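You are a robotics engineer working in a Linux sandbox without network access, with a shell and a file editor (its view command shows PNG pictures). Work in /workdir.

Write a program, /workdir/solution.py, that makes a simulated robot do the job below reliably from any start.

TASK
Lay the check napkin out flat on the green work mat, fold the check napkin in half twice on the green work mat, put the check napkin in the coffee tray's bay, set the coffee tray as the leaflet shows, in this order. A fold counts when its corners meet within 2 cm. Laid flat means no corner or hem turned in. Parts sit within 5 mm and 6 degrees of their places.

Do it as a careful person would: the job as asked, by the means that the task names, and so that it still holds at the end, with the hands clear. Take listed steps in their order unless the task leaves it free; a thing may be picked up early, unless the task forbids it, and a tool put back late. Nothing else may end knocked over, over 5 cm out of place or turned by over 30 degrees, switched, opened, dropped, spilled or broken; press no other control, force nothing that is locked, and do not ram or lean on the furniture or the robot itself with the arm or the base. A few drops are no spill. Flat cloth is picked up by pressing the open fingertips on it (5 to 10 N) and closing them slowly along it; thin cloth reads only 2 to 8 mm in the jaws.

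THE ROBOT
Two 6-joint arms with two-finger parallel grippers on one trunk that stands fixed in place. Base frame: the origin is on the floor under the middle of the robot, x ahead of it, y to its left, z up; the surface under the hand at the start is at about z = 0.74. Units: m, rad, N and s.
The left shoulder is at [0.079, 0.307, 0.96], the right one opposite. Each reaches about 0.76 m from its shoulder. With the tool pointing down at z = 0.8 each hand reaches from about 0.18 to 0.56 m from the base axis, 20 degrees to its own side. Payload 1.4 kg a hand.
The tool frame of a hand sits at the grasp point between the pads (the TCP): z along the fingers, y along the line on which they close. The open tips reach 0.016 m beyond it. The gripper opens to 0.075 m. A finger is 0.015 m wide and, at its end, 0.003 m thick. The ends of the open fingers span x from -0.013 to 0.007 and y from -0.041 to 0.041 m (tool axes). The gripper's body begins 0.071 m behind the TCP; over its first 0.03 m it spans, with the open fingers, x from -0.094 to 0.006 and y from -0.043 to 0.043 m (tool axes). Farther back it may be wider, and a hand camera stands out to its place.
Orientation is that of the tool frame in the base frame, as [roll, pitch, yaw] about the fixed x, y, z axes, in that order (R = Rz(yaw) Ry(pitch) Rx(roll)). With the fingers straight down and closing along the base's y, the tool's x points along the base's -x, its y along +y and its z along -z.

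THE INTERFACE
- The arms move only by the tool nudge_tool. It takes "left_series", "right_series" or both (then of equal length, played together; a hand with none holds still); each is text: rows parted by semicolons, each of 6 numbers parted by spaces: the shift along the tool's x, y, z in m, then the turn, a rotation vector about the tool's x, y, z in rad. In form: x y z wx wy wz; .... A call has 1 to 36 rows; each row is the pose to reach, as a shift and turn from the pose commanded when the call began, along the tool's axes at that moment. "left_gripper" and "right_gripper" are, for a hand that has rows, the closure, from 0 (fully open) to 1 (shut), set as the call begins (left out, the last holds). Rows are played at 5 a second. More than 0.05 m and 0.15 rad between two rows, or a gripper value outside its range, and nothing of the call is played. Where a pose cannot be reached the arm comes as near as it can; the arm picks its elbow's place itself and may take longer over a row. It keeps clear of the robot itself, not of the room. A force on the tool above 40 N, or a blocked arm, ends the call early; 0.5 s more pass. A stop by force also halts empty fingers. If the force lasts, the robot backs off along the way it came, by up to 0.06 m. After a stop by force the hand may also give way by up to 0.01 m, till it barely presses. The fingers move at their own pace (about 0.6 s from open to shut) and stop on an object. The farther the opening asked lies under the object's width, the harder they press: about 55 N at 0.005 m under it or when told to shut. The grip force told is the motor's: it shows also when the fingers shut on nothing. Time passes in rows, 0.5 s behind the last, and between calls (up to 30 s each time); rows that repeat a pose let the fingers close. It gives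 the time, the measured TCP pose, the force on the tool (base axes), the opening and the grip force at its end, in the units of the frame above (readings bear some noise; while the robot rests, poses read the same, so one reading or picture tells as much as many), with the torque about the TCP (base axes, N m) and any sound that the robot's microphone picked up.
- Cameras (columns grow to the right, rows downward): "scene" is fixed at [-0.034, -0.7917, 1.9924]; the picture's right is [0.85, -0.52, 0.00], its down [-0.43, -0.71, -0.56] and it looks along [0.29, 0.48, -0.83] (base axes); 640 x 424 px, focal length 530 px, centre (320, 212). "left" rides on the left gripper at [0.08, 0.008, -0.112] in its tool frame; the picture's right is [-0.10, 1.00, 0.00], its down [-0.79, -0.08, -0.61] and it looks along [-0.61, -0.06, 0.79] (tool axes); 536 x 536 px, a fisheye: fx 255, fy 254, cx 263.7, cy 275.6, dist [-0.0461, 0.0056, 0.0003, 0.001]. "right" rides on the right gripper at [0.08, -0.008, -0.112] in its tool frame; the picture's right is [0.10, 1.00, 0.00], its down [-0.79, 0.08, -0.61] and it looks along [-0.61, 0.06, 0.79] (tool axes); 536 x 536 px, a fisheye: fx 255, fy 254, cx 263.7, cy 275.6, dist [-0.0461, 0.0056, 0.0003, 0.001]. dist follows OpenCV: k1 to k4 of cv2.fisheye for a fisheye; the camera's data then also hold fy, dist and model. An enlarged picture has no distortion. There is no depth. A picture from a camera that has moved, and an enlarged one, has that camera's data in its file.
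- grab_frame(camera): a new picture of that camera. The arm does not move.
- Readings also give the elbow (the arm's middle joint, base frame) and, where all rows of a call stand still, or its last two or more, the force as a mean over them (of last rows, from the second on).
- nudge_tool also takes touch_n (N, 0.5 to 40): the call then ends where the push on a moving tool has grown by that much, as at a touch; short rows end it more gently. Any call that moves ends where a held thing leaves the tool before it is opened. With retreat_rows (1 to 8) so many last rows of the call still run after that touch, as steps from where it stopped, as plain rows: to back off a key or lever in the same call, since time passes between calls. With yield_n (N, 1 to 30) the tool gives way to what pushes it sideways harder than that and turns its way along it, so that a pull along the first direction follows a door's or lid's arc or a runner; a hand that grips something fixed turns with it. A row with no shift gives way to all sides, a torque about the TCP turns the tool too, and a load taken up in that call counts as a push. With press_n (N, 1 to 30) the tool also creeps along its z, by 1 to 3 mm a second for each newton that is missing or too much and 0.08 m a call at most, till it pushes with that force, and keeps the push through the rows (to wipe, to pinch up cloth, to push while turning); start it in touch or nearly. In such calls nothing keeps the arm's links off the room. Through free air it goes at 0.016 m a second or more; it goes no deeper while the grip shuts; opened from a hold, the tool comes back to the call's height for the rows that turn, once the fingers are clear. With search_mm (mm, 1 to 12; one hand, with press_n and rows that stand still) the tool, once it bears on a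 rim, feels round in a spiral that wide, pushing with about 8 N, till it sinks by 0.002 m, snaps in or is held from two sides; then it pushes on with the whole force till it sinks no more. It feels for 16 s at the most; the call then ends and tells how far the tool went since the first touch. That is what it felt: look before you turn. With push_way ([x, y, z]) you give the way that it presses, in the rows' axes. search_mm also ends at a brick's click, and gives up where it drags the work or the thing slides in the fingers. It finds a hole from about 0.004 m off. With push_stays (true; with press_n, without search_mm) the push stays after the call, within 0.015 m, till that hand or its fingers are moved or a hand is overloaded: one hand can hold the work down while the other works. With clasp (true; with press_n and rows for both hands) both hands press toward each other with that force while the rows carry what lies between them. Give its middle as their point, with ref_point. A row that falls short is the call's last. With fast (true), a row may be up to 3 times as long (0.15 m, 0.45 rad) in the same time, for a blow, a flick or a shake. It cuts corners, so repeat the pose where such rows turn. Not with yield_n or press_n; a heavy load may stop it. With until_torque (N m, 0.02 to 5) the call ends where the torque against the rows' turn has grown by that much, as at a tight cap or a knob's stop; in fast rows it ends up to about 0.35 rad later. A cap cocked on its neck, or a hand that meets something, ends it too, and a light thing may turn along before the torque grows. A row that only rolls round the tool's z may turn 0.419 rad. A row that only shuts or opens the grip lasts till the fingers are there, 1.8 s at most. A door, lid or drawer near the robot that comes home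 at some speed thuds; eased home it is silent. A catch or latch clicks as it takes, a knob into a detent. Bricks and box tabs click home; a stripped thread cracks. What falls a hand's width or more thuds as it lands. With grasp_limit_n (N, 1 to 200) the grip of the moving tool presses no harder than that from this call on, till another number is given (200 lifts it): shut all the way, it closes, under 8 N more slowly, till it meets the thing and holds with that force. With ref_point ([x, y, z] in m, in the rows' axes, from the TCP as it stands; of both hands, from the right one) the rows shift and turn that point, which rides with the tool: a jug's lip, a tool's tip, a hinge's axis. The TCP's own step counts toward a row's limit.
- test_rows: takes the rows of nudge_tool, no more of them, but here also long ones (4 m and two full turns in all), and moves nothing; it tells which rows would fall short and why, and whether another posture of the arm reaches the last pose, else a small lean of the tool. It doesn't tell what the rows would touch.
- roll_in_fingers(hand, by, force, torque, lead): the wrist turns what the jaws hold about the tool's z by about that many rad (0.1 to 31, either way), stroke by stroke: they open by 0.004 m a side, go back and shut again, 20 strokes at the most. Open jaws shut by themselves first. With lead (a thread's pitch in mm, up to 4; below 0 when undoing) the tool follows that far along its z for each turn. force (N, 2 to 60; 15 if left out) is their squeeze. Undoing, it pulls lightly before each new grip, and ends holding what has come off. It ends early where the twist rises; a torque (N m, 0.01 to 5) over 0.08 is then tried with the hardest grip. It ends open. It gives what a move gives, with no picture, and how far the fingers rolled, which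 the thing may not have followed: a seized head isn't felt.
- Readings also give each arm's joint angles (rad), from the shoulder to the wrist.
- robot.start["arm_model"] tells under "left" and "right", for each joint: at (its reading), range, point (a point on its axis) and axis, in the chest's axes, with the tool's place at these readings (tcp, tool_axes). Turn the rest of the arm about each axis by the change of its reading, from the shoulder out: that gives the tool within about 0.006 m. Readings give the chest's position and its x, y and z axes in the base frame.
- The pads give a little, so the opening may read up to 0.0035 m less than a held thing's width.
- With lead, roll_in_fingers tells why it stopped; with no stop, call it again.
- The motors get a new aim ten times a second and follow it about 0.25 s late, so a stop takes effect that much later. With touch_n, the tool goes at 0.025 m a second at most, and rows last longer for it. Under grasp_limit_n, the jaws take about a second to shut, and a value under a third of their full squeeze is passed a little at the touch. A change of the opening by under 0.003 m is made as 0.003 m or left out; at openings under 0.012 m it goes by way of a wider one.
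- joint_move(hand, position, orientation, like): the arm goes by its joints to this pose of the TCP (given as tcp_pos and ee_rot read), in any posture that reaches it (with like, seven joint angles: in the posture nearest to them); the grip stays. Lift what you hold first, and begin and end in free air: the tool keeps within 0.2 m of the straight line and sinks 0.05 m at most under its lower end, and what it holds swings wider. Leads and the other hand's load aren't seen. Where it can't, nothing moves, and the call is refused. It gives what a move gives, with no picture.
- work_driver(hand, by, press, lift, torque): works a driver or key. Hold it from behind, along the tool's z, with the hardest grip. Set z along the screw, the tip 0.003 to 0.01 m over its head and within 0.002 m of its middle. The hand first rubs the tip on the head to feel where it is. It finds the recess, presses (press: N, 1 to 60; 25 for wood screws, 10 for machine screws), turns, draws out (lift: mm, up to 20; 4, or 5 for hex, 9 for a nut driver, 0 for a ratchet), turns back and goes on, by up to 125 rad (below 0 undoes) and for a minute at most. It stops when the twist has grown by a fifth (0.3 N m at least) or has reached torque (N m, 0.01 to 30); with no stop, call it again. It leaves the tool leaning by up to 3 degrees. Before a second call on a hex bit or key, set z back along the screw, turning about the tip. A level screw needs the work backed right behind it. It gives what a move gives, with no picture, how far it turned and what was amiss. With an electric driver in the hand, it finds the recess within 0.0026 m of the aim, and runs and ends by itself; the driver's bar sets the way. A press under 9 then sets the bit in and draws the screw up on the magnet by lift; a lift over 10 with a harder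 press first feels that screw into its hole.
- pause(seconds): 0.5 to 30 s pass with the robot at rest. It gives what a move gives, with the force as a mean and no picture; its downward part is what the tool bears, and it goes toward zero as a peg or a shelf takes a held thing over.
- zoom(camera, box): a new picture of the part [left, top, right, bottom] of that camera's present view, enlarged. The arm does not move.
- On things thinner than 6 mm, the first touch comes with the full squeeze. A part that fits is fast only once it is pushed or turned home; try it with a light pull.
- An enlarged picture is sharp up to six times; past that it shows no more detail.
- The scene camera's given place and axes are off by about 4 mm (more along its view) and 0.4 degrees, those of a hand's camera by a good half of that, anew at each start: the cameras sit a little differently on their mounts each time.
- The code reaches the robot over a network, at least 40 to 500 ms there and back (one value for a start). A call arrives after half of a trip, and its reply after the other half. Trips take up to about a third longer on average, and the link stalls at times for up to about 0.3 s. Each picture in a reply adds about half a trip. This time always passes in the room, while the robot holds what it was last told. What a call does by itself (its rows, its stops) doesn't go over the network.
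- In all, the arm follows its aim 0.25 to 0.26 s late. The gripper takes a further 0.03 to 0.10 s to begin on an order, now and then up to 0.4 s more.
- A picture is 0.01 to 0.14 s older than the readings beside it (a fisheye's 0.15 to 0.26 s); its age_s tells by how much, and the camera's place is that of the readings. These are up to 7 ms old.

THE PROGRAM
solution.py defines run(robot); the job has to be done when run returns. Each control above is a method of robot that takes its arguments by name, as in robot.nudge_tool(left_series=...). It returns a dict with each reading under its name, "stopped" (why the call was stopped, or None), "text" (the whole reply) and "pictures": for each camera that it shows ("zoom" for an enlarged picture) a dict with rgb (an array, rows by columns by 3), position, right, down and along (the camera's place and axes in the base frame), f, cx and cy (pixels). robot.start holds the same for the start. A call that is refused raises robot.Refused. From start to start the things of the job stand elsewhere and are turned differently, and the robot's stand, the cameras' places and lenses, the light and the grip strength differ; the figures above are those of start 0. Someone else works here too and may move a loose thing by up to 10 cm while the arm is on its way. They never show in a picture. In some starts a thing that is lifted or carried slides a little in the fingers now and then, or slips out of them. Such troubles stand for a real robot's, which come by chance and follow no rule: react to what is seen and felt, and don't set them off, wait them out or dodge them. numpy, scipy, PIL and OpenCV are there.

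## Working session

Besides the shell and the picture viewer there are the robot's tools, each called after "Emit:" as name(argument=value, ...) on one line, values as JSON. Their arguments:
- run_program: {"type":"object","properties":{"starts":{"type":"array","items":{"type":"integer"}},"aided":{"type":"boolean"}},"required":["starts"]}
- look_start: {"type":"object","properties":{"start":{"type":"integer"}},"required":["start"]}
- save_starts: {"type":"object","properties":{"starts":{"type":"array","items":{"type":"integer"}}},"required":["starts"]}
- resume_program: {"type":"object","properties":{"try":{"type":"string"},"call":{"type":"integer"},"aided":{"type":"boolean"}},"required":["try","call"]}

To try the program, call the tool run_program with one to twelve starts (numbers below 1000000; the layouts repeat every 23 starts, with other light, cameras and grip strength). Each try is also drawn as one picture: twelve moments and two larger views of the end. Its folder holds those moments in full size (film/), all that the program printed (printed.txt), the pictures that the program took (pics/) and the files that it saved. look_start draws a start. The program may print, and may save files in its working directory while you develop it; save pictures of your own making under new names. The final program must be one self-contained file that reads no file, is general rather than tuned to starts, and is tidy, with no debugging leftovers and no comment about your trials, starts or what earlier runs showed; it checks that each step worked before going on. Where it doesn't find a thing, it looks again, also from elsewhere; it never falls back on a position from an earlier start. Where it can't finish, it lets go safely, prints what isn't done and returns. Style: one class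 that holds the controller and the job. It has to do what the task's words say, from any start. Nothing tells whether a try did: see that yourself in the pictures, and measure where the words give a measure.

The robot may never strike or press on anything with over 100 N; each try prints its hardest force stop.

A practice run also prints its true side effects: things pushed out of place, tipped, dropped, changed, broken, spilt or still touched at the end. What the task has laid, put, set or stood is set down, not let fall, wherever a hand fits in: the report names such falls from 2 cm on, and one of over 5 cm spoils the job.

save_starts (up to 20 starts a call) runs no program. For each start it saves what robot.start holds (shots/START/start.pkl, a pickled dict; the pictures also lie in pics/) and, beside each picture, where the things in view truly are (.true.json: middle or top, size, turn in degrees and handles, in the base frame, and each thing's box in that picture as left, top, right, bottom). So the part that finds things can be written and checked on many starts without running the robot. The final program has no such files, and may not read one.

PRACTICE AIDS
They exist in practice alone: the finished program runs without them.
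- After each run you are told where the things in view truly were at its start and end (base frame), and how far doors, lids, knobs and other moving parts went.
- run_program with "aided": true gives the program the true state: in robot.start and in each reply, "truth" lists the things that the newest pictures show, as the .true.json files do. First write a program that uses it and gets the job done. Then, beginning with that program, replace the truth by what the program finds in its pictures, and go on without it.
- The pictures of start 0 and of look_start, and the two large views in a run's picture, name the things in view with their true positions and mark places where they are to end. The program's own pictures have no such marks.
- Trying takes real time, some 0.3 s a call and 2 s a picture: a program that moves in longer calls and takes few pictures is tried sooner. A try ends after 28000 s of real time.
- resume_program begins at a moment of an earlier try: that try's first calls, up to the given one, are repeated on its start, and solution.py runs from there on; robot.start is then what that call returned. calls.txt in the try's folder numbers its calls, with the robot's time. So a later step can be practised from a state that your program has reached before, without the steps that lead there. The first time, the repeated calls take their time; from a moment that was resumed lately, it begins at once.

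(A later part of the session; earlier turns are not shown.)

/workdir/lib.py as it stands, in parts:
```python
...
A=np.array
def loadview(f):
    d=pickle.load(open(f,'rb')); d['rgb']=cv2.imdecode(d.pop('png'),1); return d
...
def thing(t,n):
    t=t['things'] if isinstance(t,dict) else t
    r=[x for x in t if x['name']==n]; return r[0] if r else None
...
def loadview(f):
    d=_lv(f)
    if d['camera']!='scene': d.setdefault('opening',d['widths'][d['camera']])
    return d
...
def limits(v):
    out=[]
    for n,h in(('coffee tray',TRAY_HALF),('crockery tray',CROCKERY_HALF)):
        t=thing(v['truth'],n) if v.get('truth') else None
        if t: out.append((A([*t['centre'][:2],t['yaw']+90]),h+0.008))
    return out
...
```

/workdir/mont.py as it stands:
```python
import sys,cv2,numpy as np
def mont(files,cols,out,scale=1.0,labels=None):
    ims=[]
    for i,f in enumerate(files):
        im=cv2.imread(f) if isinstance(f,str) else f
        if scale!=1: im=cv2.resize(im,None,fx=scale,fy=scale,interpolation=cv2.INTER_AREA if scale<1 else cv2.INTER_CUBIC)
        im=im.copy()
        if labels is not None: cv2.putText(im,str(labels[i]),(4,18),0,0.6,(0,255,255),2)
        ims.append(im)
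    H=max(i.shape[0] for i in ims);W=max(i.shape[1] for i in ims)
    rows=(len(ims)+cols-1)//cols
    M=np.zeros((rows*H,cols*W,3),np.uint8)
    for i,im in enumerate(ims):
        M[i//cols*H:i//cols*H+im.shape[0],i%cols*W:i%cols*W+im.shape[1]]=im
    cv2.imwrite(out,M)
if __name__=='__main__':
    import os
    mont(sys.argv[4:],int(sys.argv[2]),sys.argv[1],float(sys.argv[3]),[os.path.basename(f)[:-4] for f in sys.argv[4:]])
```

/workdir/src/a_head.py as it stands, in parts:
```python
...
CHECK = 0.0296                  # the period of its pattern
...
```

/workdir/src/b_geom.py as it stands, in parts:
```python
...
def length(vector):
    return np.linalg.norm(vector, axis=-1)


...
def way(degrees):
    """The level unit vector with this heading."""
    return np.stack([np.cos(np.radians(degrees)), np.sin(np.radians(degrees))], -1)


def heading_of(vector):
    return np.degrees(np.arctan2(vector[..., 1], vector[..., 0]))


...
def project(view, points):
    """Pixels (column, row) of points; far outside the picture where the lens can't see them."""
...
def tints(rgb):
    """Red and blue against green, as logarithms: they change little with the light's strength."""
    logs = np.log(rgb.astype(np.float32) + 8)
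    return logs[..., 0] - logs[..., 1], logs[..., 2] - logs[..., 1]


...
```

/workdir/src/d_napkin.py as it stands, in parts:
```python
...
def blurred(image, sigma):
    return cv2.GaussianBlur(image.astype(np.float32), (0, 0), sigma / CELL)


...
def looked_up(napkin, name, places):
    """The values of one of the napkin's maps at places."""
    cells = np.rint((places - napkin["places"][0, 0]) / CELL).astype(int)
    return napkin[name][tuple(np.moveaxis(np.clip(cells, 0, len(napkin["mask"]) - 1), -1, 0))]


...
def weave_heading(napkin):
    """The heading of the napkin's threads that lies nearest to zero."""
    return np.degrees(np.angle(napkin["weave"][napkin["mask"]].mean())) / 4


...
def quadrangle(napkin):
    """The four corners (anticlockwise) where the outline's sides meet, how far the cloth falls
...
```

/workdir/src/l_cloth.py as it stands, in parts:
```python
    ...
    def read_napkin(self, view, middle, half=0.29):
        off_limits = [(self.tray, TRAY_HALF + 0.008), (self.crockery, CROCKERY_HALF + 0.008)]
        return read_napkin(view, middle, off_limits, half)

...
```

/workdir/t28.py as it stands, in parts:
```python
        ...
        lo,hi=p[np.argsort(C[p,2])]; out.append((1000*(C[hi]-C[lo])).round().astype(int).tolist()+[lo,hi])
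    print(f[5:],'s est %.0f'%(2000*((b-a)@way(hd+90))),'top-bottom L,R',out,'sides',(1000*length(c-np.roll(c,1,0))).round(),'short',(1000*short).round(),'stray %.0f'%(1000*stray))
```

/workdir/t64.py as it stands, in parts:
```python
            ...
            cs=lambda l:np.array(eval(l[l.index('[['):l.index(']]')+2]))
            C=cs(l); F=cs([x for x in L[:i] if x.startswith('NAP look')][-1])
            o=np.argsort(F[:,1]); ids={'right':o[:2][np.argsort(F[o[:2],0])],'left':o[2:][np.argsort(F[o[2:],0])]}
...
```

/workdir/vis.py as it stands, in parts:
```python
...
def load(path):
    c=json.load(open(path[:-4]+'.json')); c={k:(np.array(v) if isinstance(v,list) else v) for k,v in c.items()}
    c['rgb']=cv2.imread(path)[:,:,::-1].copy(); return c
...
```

```bash
cd /workdir; cat lib.py | head -30; sed -n 50,62p src/b_geom.py; sed -n 120,165p src/b_geom.py; cat > t65.py <<'E'
from lib import *
ims=[]
for d,n in (('100_start40',16),('100_start40',17),('100_start42',16),('100_start42',17),('100_start39',30),('100_start39',31)):
    v=pickle.load(open(f'runs/{d}/view{n:03d}.pkl','rb')); im=cv2.imdecode(v['png'],1)[:,:,::-1].copy()
    tip,axes=v['hand']; K=4
    c=project(v,tip[None])[0].astype(int); x0,y0=c[0]-80,c[1]-70
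    big=cv2.resize(im[y0:y0+140,x0:x0+160],None,fx=K,fy=K,interpolation=cv2.INTER_CUBIC)
    for s in(-1,1):
        for p in ([-.013,0,0],[.007,0,0],[.007,.003,0],[-.013,.003,0]):
            q=project(v,(tip+axes@[p[0],s*(v['opening']/2+p[1]),0])[None])[0]
            cv2.circle(big,tuple(np.rint((q-[x0,y0]+.5)*K-.5).astype(int).tolist()),2,(255,255,0),-1)
    ims.append(big)
cv2.imwrite('v/a.png',np.vstack([np.hstack(ims[:3]),np.hstack(ims[3:])]))
E
python3 t65.py
```

```text
import glob,pickle,json
src=''.join(open(f).read() for f in sorted(glob.glob('/workdir/src/?_*.py')))
exec(src)
np.set_printoptions(precision=4,suppress=True,linewidth=170)
from mont import mont
A=np.array
def loadview(f):
    d=pickle.load(open(f,'rb')); d['rgb']=cv2.imdecode(d.pop('png'),1); return d
def things(st): return json.load(open(f'/workdir/shots/{st%23}/pics/000_scene.true.json'))['things']
def thing(t,n):
    t=t['things'] if isinstance(t,dict) else t
    r=[x for x in t if x['name']==n]; return r[0] if r else None
class Fake:
    def __init__(s,st): s.start=pickle.load(open(f'/workdir/shots/{st}/start.pkl','rb'))
    def grab_frame(s,camera): return s.start
_lv=loadview
def loadview(f):
    d=_lv(f)
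    if d['camera']!='scene': d.setdefault('opening',d['widths'][d['camera']])
    return d
def bgr(rgb): return np.ascontiguousarray(rgb[::-1,::-1,::-1]).astype(np.uint8)
def limits(v):
    out=[]
    for n,h in(('coffee tray',TRAY_HALF),('crockery tray',CROCKERY_HALF)):
        t=thing(v['truth'],n) if v.get('truth') else None
        if t: out.append((A([*t['centre'][:2],t['yaw']+90]),h+0.008))
    return out
def draw(n,k=1.5):
    rgb=n['rgb'].copy(); rgb[~n['free']]*=0.5; im=cv2.resize(bgr(rgb),None,fx=k,fy=k); top=n['places'][-1,-1]
    px=lambda p:tuple(int(x) for x in np.rint(((top-A(p)[:2])[::-1]/CELL+.5)*k-.5))


def pointing(heading, lean=0.0, tilt=0.0):
    """Tool axes: fingers down and closing across the heading; the tips lean ahead and tilt left."""
    return (about_z(heading) @ rotation([np.radians(tilt), 0, 0]) @ rotation([0, -np.radians(lean), 0])
            @ np.diag([-1.0, 1.0, -1.0]))


def standing(place, z, heading, lean=0.0, tilt=0.0):
    """The pose in which the lowest edge of the fingertips stands z above the table at a place."""
    axes = pointing(heading, lean, tilt)
    return at_height(place, TABLE + z) - 0.005 * min(1, lean / 10) * axes[:, 0], axes

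    return joints, reached


# ---------------------------------------------------------------- pictures

def project(view, points):
    """Pixels (column, row) of points; far outside the picture where the lens can't see them."""
    local = (np.asarray(points, float) - view["position"]) @ view["axes"].T
    radius = np.hypot(local[..., 0], local[..., 1]) + 1e-12
    angle = np.arctan2(radius, local[..., 2])
    if "dist" in view:
        spread = angle * np.polyval(np.r_[view["dist"][::-1], 1], angle ** 2)
        spread += 200 * np.maximum(spread - 0.97 * len(view["rgb"]) / 2 / view["f"], 0)
    else:
        spread = np.tan(np.minimum(angle, 1.5))
    focal = np.array([view["f"], view.get("fy", view["f"])])
    return local[..., :2] * (spread / radius)[..., None] * focal + [view["cx"], view["cy"]]


def sample(image, pixels):
    return map_coordinates(image, np.moveaxis(pixels, -1, 0)[::-1], order=1)


def shifted(view, change, pivot):
    """The view with its camera turned about the pivot by change[:3] and moved by change[3:]."""
    turn = rotation(change[:3])
    return {**view, "axes": view["axes"] @ turn.T,
            "position": pivot + turn @ (view["position"] - pivot) + change[3:]}


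def grid(middle, half, cell):
    """Level places round a middle; x grows with the row and y with the column."""
    xs, ys = (np.arange(-round(h / cell), round(h / cell) + 1) * cell for h in np.ones(2) * half)
    return np.stack(np.meshgrid(xs + middle[0], ys + middle[1], indexing="ij"), -1)


def from_above(view, places, z):
    """The colours that the view shows at a grid of places on one level; black where unseen."""
    pixels = project(view, at_height(places, z)).astype(np.float32)
    return cv2.remap(view["rgb"], pixels, None, cv2.INTER_LINEAR).astype(np.float32)


def tints(rgb):
    """Red and blue against green, as logarithms: they change little with the light's strength."""
    logs = np.log(rgb.astype(np.float32) + 8)
    return logs[..., 0] - logs[..., 1], logs[..., 2] - logs[..., 1]Traceback (most recent call last):
  File "/workdir/t65.py", line 6, in <module>
    c=project(v,tip[None])[0].astype(int); x0,y0=c[0]-80,c[1]-70
      ~~~~~~~^^^^^^^^^^^^^
  File "<string>", line 208, in project
KeyError: 'rgb'
```

View /workdir/v/a.png

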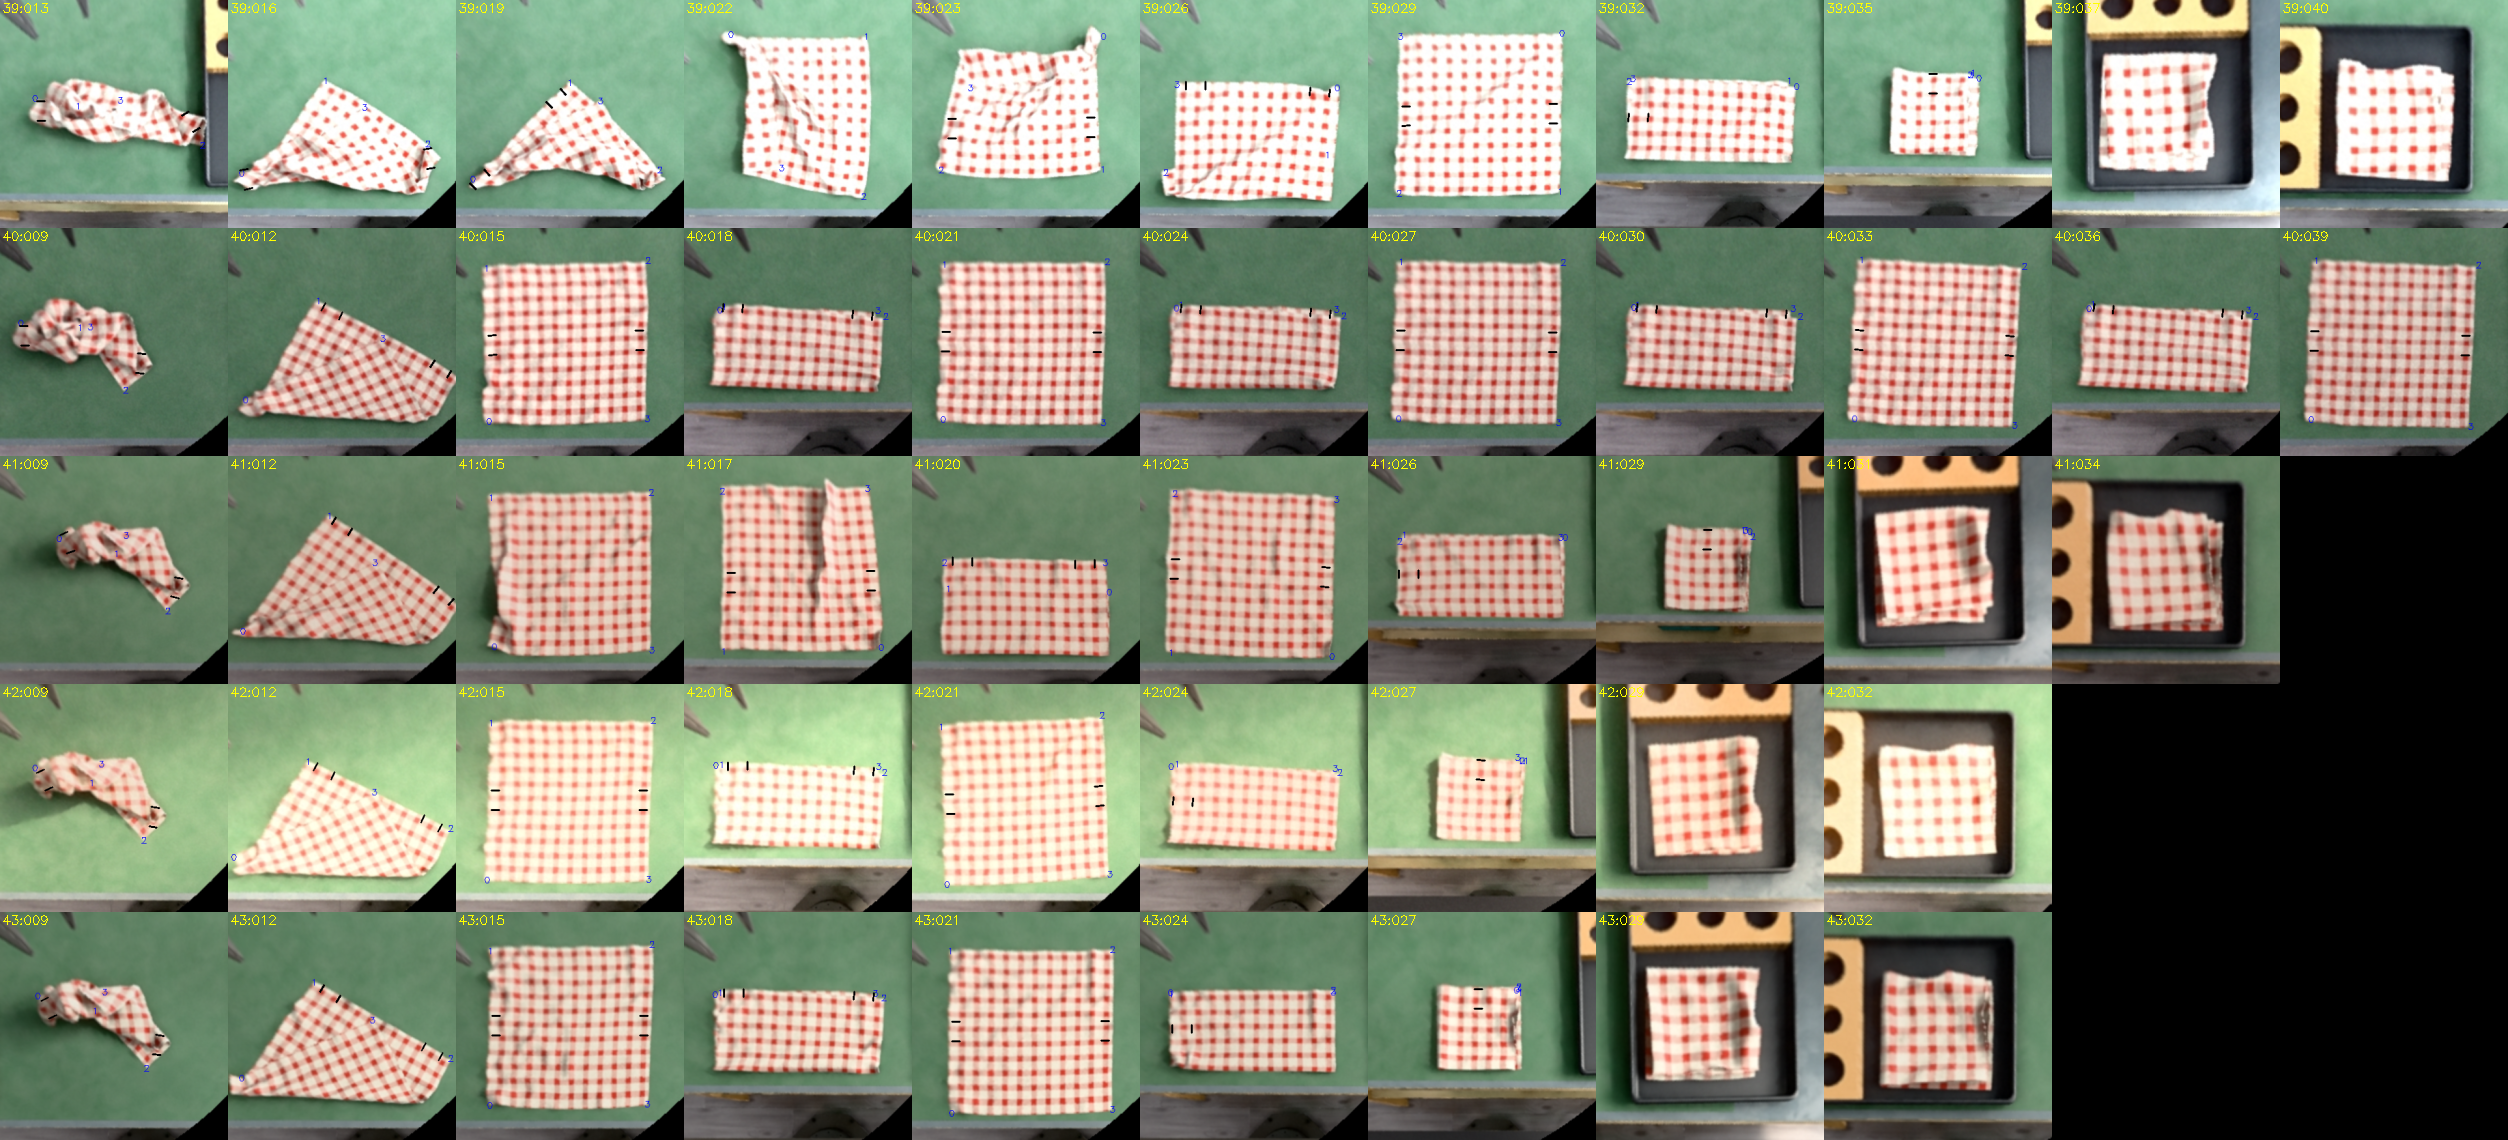

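```bash
cd /workdir; sed -i "s/v=pickle.load(open(f'runs\/{d}\/view{n:03d}.pkl','rb')); im=cv2.imdecode(v\['png'\],1)\[:,:,::-1\].copy()/v=loadview(f'runs\/{d}\/view{n:03d}.pkl'); im=v['rgb'][:,:,::-1].copy()/" t65.py; rm v/a.png; python3 t65.py
```

```text
(no output)
```

View /workdir/v/a.png

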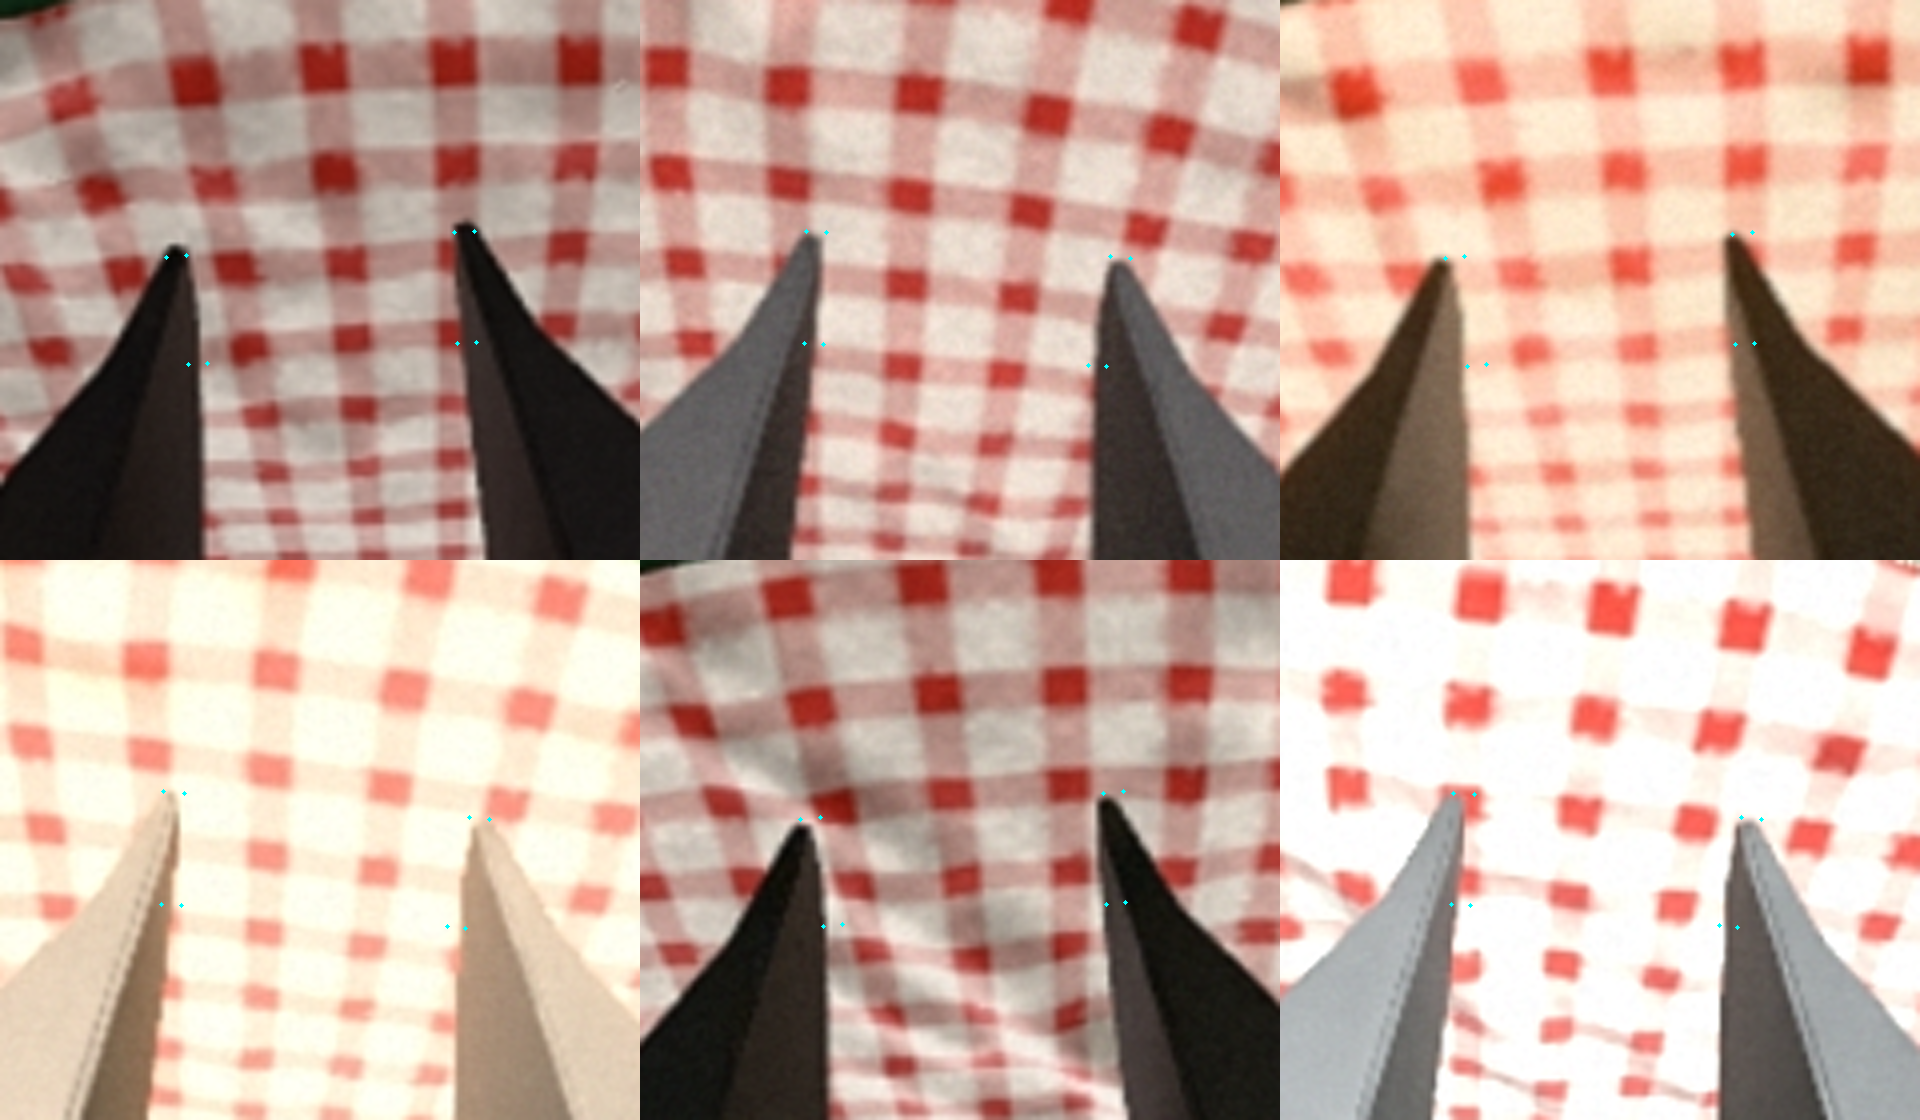

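```bash
cd /workdir; cat > t66.py <<'E'
from lib import *
import re
def phase(napkin,heading):
    places, mask = napkin["places"], napkin["mask"]
    red = tints(napkin["rgb"])[0]
    red = mask * (red - blurred(mask * red, 0.016) / (blurred(mask, 0.016) + 1e-3))
    rate = 2 * np.pi / CHECK
    across = max(way(heading + 90 + np.arange(-8, 8.1, 0.5)), key=lambda direction: abs((red * np.exp(-1j * rate * places @ direction)).sum()))
    wave = red * np.exp(-1j * rate * places @ across); ph=np.angle(wave.sum())
    wave = (blurred(wave.real, 0.016) + 1j * blurred(wave.imag, 0.016)) / wave.sum()
    counted = {**napkin, "count": places @ across + (np.angle(wave)+ph) / rate}   # 0 mod CHECK at red stripes
    outline = napkin["outline"]; count = looked_up(counted, "count", outline)
    aside = (outline - napkin["middle"]) @ way(heading); ahead = (outline - napkin["middle"]) @ across
    e=[np.median(count[(np.abs(aside) < 0.09) & (side * ahead > 0)]) for side in (-1, 1)]
    m=lambda x:1000*((x+CHECK/2)%CHECK-CHECK/2)
    return m(np.mean(e)),m(e[0]),m(e[1]),1000*(e[1]-e[0]),across
for d in sorted(glob.glob('runs/100*')+glob.glob('runs/09[789]*')+glob.glob('runs/082*')):
    L=open(d+'/log.txt').read().split('\n')
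    for i,l in enumerate(L):
        if l.startswith('L folds 0'):
            n=int([x for x in L[:i] if x.startswith('  view')][-1].split()[1]); v=loadview(f'{d}/view{n:03d}.pkl')
            C=A(thing(v['truth'],'check napkin')['own_corners']); N=read_napkin(v,C[:,:2].mean(0),limits(v))
            out=[]
            for h in(90,0):
                r=phase(N,h+weave_heading(N)); o=np.argsort(C[:,:2]@r[4]); out.append('h%d half %+.1f edges %+.1f %+.1f len %.0f toward %s'%(h,*r[:4],sorted(o[2:].tolist())))
            print(d[5:],n,' | '.join(out))
E
python3 t66.py
```

```text
082_start1 15 h90 half +4.8 edges -14.0 -6.1 len 334 toward [0, 3] | h0 half +4.1 edges -13.7 -7.7 len 332 toward [0, 1]
082_start1 21 h90 half +4.3 edges -14.7 -6.2 len 334 toward [0, 3] | h0 half +4.8 edges -13.2 -6.8 len 332 toward [0, 1]
082_start4 21 h90 half +4.9 edges -13.7 -6.1 len 333 toward [0, 3] | h0 half +4.4 edges -13.5 -7.2 len 332 toward [0, 1]
082_start4 27 h90 half +4.6 edges -14.4 -6.0 len 334 toward [0, 3] | h0 half +4.6 edges -13.6 -6.8 len 332 toward [0, 1]
097_start34 36 h90 half +5.3 edges -13.0 -6.0 len 333 toward [0, 3] | h0 half +4.8 edges -13.2 -6.8 len 332 toward [0, 1]
097_start36 16 h90 half +4.6 edges -14.1 -6.3 len 333 toward [0, 3] | h0 half +4.7 edges -13.8 -6.3 len 333 toward [0, 1]
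097_start38 15 h90 half +4.9 edges -13.5 -6.3 len 333 toward [0, 3] | h0 half +4.0 edges -13.5 -8.2 len 331 toward [0, 1]
098_start31 16 h90 half +4.6 edges -13.2 -7.3 len 331 toward [0, 3] | h0 half +4.4 edges -13.4 -7.4 len 332 toward [0, 1]
098_start31 18 h90 half -4.1 edges +7.8 +13.5 len 331 toward [2, 3] | h0 half +4.3 edges -13.6 -7.4 len 332 toward [0, 3]
098_start35 15 h90 half +4.9 edges -14.2 -5.7 len 334 toward [0, 3] | h0 half +4.3 edges -13.7 -7.2 len 332 toward [0, 1]
098_start39 19 h90 half +4.7 edges -14.7 -5.6 len 335 toward [0, 3] | h0 half +4.8 edges -14.1 -6.0 len 334 toward [0, 1]
099_start31 15 h90 half +4.9 edges -14.1 -5.7 len 334 toward [0, 3] | h0 half +4.6 edges -13.5 -6.9 len 332 toward [0, 1]
099_start34 15 h90 half +4.3 edges +14.8 -6.3 len 334 toward [0, 3] | h0 half +4.4 edges -13.9 -7.0 len 333 toward [0, 1]
099_start38 15 h90 half +5.1 edges -13.1 -6.3 len 332 toward [0, 3] | h0 half +4.4 edges -13.8 -7.1 len 332 toward [0, 1]
100_start39 29 h90 half -4.6 edges +6.6 +13.9 len 333 toward [1, 2] | h0 half -4.7 edges +5.6 +14.7 len 335 toward [2, 3]
100_start40 15 h90 half +4.6 edges -13.9 -6.6 len 333 toward [0, 3] | h0 half +4.9 edges -13.5 -6.3 len 333 toward [0, 1]
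100_start40 21 h90 half +4.5 edges -14.1 -6.5 len 333 toward [0, 3] | h0 half +4.5 edges -13.7 -6.9 len 332 toward [0, 1]
100_start40 27 h90 half +4.3 edges -14.2 -6.7 len 333 toward [0, 3] | h0 half +5.0 edges -13.4 -6.3 len 333 toward [0, 1]
100_start40 33 h90 half +4.6 edges -14.1 -6.3 len 333 toward [0, 3] | h0 half +4.6 edges -13.7 -6.8 len 333 toward [0, 1]
100_start40 39 h90 half +4.5 edges -14.2 -6.4 len 333 toward [0, 3] | h0 half +4.5 edges -13.6 -7.0 len 332 toward [0, 1]
100_start41 23 h90 half +4.5 edges -14.4 -6.3 len 334 toward [0, 1] | h0 half -4.4 edges +6.0 +14.8 len 334 toward [1, 2]
100_start42 15 h90 half +4.7 edges -14.8 -5.4 len 335 toward [0, 3] | h0 half +5.4 edges -14.2 -4.6 len 335 toward [0, 1]
100_start42 21 h90 half +5.3 edges -13.8 -5.2 len 334 toward [0, 3] | h0 half +5.3 edges -14.1 -4.9 len 335 toward [0, 1]
100_start43 15 h90 half +4.9 edges -13.8 -6.0 len 333 toward [0, 3] | h0 half +4.9 edges -13.7 -6.1 len 333 toward [0, 1]
100_start43 21 h90 half +4.9 edges -13.9 -5.8 len 334 toward [0, 3] | h0 half +5.3 edges -13.3 -5.8 len 333 toward [0, 1]
```

```bash
cd /workdir; for s in 39 41 42 43; do echo == $s; grep -h "^L \|^SHIFT" runs/100_start$s/log.txt | tail -n 12 | head -n 10 | cut -c1-150; done; echo; grep -h "^L \|^SHIFT" runs/097_start36/log.txt | tail -n 12 | cut -c1-150; cat > t67.py <<'E'
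from lib import *
for d in sorted(glob.glob('runs/10*')+glob.glob('runs/09[789]*')+glob.glob('runs/082*')):
    L=open(d+'/log.txt').read().split('\n')
    for i,l in enumerate(L):
        if l.startswith('L folds') and 0.47<float(l.split('open ')[1].split()[0])<0.54 and any('let_go<fold_length' in x for x in L[i-12:i]):
            n=int([x for x in L[:i] if x.startswith('  view')][-1].split()[1]); v=loadview(f'{d}/view{n:03d}.pkl')
            F=A(thing(v['truth'],'check napkin')['own_corners']); N=read_napkin(v,F[:,:2].mean(0),limits(v))
            pv=[x for x in L[:i-4] if x.startswith('NAP look')][-1]; P=A(eval(pv[pv.index('[['):pv.index(']]')+2]))
            o=np.argsort(P[:,1]); R=o[:2][np.argsort(P[o[:2],0])]; Lf=o[2:][np.argsort(P[o[2:],0])]
            C,short,stray=quadrangle(N); near=C[np.argsort(C[:,0])[:2]]; near=near[np.argsort(near[:,1])]; fh=heading_of(near[1]-near[0])
            places,mask=N['places'],N['mask']; red=tints(N['rgb'])[0]; inner=N['depth']>0.015
            red=inner*(red-blurred(mask*red,0.016)/(blurred(mask,0.016)+1e-3)); rate=2*np.pi/CHECK
            def best(h):
                hs=h+np.arange(-8,8.1,.2); return hs[np.argmax([abs((red*np.exp(-1j*rate*places@way(x))).sum()) for x in hs])]
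            a,b=best(fh)-fh,best(fh-90)-fh+90
            print(d[5:],n,'true L',(1000*(F[Lf[0]]-F[Lf[1]]))[:2].round(),'R',(1000*(F[R[0]]-F[R[1]]))[:2].round(),'| s %.0f  dx %.0f'%(-328*np.radians(a),-656*np.radians(b)),'short',(1000*short).round(),'stray %.0f'%(1000*stray),(1000*length(C-np.roll(C,1,0))).round())
E
python3 t67.py
```

```text
== 39
SHIFT right [ 0.    -0.002] 0.9859247
SHIFT right [0.0079 0.006 ] 0.9716304
L out open 0.26 y [-14, 0, 10, 2] x [-11, 0, -23, -10] z [3, 1, 17, 6] D [11, 16, 18, 19, 30, 30] top 22 hz 74 t 330.1
L smoothed open 0.26 y [-11, 0, 3, 5] x [-10, 0, -13, -7] z [2, 1, 4, 4] D [6, 9, 14, 14, 15, 16] top 18 hz 60 t 340.3
L smoothed open 0.27 y [-11, 0, 6, 6] x [-9, 0, -6, -5] z [3, 1, 5, 4] D [1, 8, 9, 14, 17, 17] top 19 hz 61 t 347.8
L smoothed open 0.27 y [-12, 0, 5, 5] x [-10, 0, -4, -4] z [3, 1, 5, 4] D [1, 7, 8, 16, 18, 18] top 16 hz 62 t 355.4
L folds 2 open 0.27 y [-12, 0, 5, 5] x [-10, 0, -4, -4] z [3, 1, 5, 4] D [1, 7, 8, 16, 18, 18] top 16 hz 300 t 359.4
SHIFT right [ 0.0018 -0.0001] 0.97870314
L bay open 0.25 y [2, 0, -7, -9] x [-10, 0, 13, 11] z [7, 7, 9, 7] D [3, 10, 14, 15, 24, 25] top 26 hz 283 t 391.0
L bay folds None [[-93, -86], [94, -74], [93, 96], [-83, 105]]
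== 41
SHIFT right [ 0.002  -0.0046] 0.9826908
SHIFT right [ 0.    -0.002] 0.9834697
L out open 0.25 y [-32, 0, -20, -25] x [2, 0, -11, 4] z [2, 28, 27, 9] D [10, 23, 24, 31, 32, 41] top 30 hz 73 t 333.4
L smoothed open 0.26 y [-14, 0, -20, -6] x [0, 0, -13, 3] z [1, 7, 6, 6] D [7, 10, 15, 15, 21, 24] top 18 hz 58 t 344.6
L smoothed open 0.26 y [-14, 0, -20, -6] x [0, 0, -11, 3] z [1, 7, 5, 6] D [7, 10, 13, 15, 20, 23] top 16 hz 59 t 352.9
L smoothed open 0.26 y [-13, 0, -19, -5] x [-2, 0, -13, 1] z [1, 6, 5, 6] D [5, 10, 13, 14, 20, 23] top 16 hz 60 t 361.1
L folds 2 open 0.26 y [-13, 0, -19, -5] x [-2, 0, -13, 1] z [1, 6, 5, 6] D [5, 10, 13, 14, 20, 23] top 16 hz 300 t 365.4
SHIFT right [-0.0004  0.0031] 0.97599334
L bay open 0.26 y [11, 0, 15, 10] x [-15, 0, -27, -14] z [7, 9, 13, 11] D [4, 14, 14, 17, 19, 31] top 29 hz 281 t 397.3
L bay folds None [[-97, -95], [99, -87], [91, 91], [-89, 98]]
== 42
SHIFT right [ 0.0016 -0.0016] 0.98623776
SHIFT right [ 0.0009 -0.0002] 0.97293556
L out open 0.25 y [2, 0, -60, -52] x [7, 0, 9, 15] z [10, 14, 2, 1] D [8, 10, 55, 56, 62, 63] top 40 hz 73 t 331.1
L smoothed open 0.26 y [4, 0, 9, 17] x [-1, 0, 1, 7] z [8, 3, 1, 1] D [6, 9, 9, 10, 17, 18] top 17 hz 59 t 343.1
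L smoothed open 0.26 y [6, 0, 8, 16] x [-1, 0, 0, 6] z [7, 3, 1, 1] D [6, 7, 8, 10, 14, 17] top 13 hz 59 t 351.8
L smoothed open 0.26 y [7, 0, 8, 17] x [0, 0, 0, 6] z [7, 3, 1, 1] D [6, 8, 8, 11, 13, 18] top 15 hz 59 t 361.0
L folds 2 open 0.26 y [7, 0, 8, 17] x [0, 0, 0, 6] z [7, 3, 1, 1] D [6, 8, 8, 11, 13, 18] top 15 hz 300 t 365.3
SHIFT right [0.0028 0.0002] 0.97951555
L bay open 0.25 y [1, 0, 0, 0] x [7, 0, 9, 27] z [8, 7, 7, 6] D [2, 7, 9, 18, 20, 27] top 24 hz 281 t 400.3
L bay folds 2 [[-84, -92], [98, -73], [83, 98], [-102, 86]]
== 43
SHIFT right [-0.0013 -0.0032] 0.9847568
SHIFT right [-0.0045 -0.002 ] 0.97509146
L out open 0.26 y [16, 0, 1, 2] x [0, 0, 16, 12] z [18, 3, 1, 1] D [4, 12, 16, 22, 25, 28] top 23 hz 72 t 282.5
L smoothed open 0.26 y [12, 0, 3, 4] x [4, 0, 14, 10] z [6, 3, 2, 1] D [4, 11, 11, 13, 14, 14] top 17 hz 59 t 293.0
L smoothed open 0.26 y [10, 0, 3, 5] x [3, 0, 12, 9] z [5, 3, 1, 1] D [4, 9, 10, 11, 12, 13] top 14 hz 60 t 300.9
L smoothed open 0.26 y [8, 0, 3, 5] x [5, 0, 11, 8] z [5, 4, 1, 1] D [4, 6, 9, 9, 10, 12] top 14 hz 60 t 308.8
L folds 2 open 0.26 y [8, 0, 3, 5] x [5, 0, 11, 8] z [5, 4, 1, 1] D [4, 6, 9, 9, 10, 12] top 14 hz 300 t 312.9
SHIFT right [-0.0003  0.0025] 0.9756954
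L bay open 0.25 y [-6, 0, 0, 3] x [4, 0, -6, -5] z [7, 9, 7, 7] D [3, 6, 6, 7, 12, 13] top 26 hz 281 t 344.0
L bay folds None [[-104, -78], [103, -102], [103, 93], [-100, 101]]

SHIFT right [ 0.0007 -0.0045] 0.9840936
SHIFT right [0.013  0.0074] 0.9623077
L out open 0.27 y [2, 0, -9, -5] x [1, 0, 19, 15] z [11, 3, 1, 1] D [6, 8, 16, 19, 21, 23] top 19 hz 72 t 213.8
L smoothed open 0.27 y [-2, 0, -9, -3] x [0, 0, 17, 14] z [5, 3, 2, 1] D [3, 7, 14, 15, 19, 19] top 17 hz 59 t 224.5
L smoothed open 0.27 y [-2, 0, -8, -2] x [1, 0, 16, 12] z [4, 3, 2, 1] D [2, 7, 11, 12, 16, 18] top 16 hz 60 t 232.9
L smoothed open 0.27 y [-1, 0, -8, -2] x [2, 0, 17, 13] z [4, 3, 2, 1] D [2, 7, 11, 13, 17, 19] top 14 hz 60 t 241.3
L folds 2 open 0.27 y [-1, 0, -8, -2] x [2, 0, 17, 13] z [4, 3, 2, 1] D [2, 7, 11, 13, 17, 19] top 14 hz 301 t 245.5
SHIFT right [ 0.0013 -0.0035] 0.98056495
L bay open 0.24 y [-3, 0, -4, 9] x [2, 0, -8, -10] z [8, 8, 7, 7] D [4, 9, 10, 13, 13, 17] top 31 hz 281 t 279.2
L bay folds None [[-86, -105], [98, -64], [95, 100], [-105, 91]]
L beside open 0.24 y [2, 0, -8, -9] x [3, 0, 4, -10] z [8, 8, 7, 7] D [4, 9, 10, 13, 14, 17] top 30 hz 279 t 303.6
L bay folds None [[-88, 86], [-76, -81], [110, -82], [106, 95]]
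082_start1 18 true L [-14.  11.] R [-2. 12.] | s -0  dx -7 short [ 3.  6. 10.  1.] stray 4 [342. 167. 342. 161.]
082_start1 24 true L [-1.  4.] R [-3.  6.] | s 3  dx -0 short [0. 3. 2. 1.] stray 4 [341. 164. 335. 164.]
082_start4 24 true L [-1. 15.] R [15. 14.] | s 11  dx 21 short [ 5. 14.  7.  2.] stray 4 [336. 164. 341. 165.]
082_start4 30 true L [-2.  3.] R [0. 7.] | s 3  dx -0 short [1. 3. 4. 1.] stray 2 [339. 166. 335. 166.]
097_start36 19 true L [3. 7.] R [-4.  3.] | s -1  dx -2 short [1. 4. 7. 2.] stray 5 [336. 160. 336. 163.]
097_start38 18 true L [-6. 17.] R [-13.  45.] | s 19  dx 27 short [ 5. 15. 12.  1.] stray 12 [332. 158. 353. 161.]
099_start33 27 true L [27. -8.] R [25. -4.] | s 1  dx 5 short [ 2.  3. 12.  1.] stray 9 [337. 176. 338. 177.]
100_start39 32 true L [-5.  8.] R [12. 15.] | s 10  dx 14 short [ 4. 10.  6.  0.] stray 3 [335. 164. 343. 165.]
100_start40 18 true L [-7.  9.] R [11. 16.] | s 6  dx 16 short [ 3. 10. 14.  0.] stray 4 [336. 160. 345. 164.]
100_start40 24 true L [-6.  9.] R [13. 15.] | s 21  dx 41 short [ 6. 16.  9.  2.] stray 5 [335. 158. 348. 167.]
100_start40 30 true L [-6.  8.] R [16. 14.] | s 10  dx 25 short [ 2. 14. 10.  3.] stray 3 [336. 162. 346. 165.]
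100_start40 36 true L [-9.  7.] R [14. 15.] | s 7  dx 16 short [ 5. 14. 11.  1.] stray 3 [339. 164. 346. 163.]
100_start41 26 true L [14. -9.] R [-1. -9.] | s -5  dx -7 short [3. 6. 8. 4.] stray 4 [338. 166. 338. 166.]
100_start42 18 true L [-2. 12.] R [12. 12.] | s 5  dx 14 short [ 5. 12.  2. 16.] stray 5 [336. 163. 336. 165.]
100_start42 24 true L [-6. 11.] R [ 7. 10.] | s -2  dx -0 short [6. 5. 7. 1.] stray 3 [338. 163. 339. 164.]
100_start43 18 true L [-5. 10.] R [ 9. 18.] | s 17  dx 27 short [ 4. 12.  9.  2.] stray 6 [332. 157. 345. 165.]
100_start43 24 true L [2. 2.] R [-4.  0.] | s -1  dx -11 short [ 1.  3.  4. 11.] stray 6 [336. 165. 336. 161.]
```

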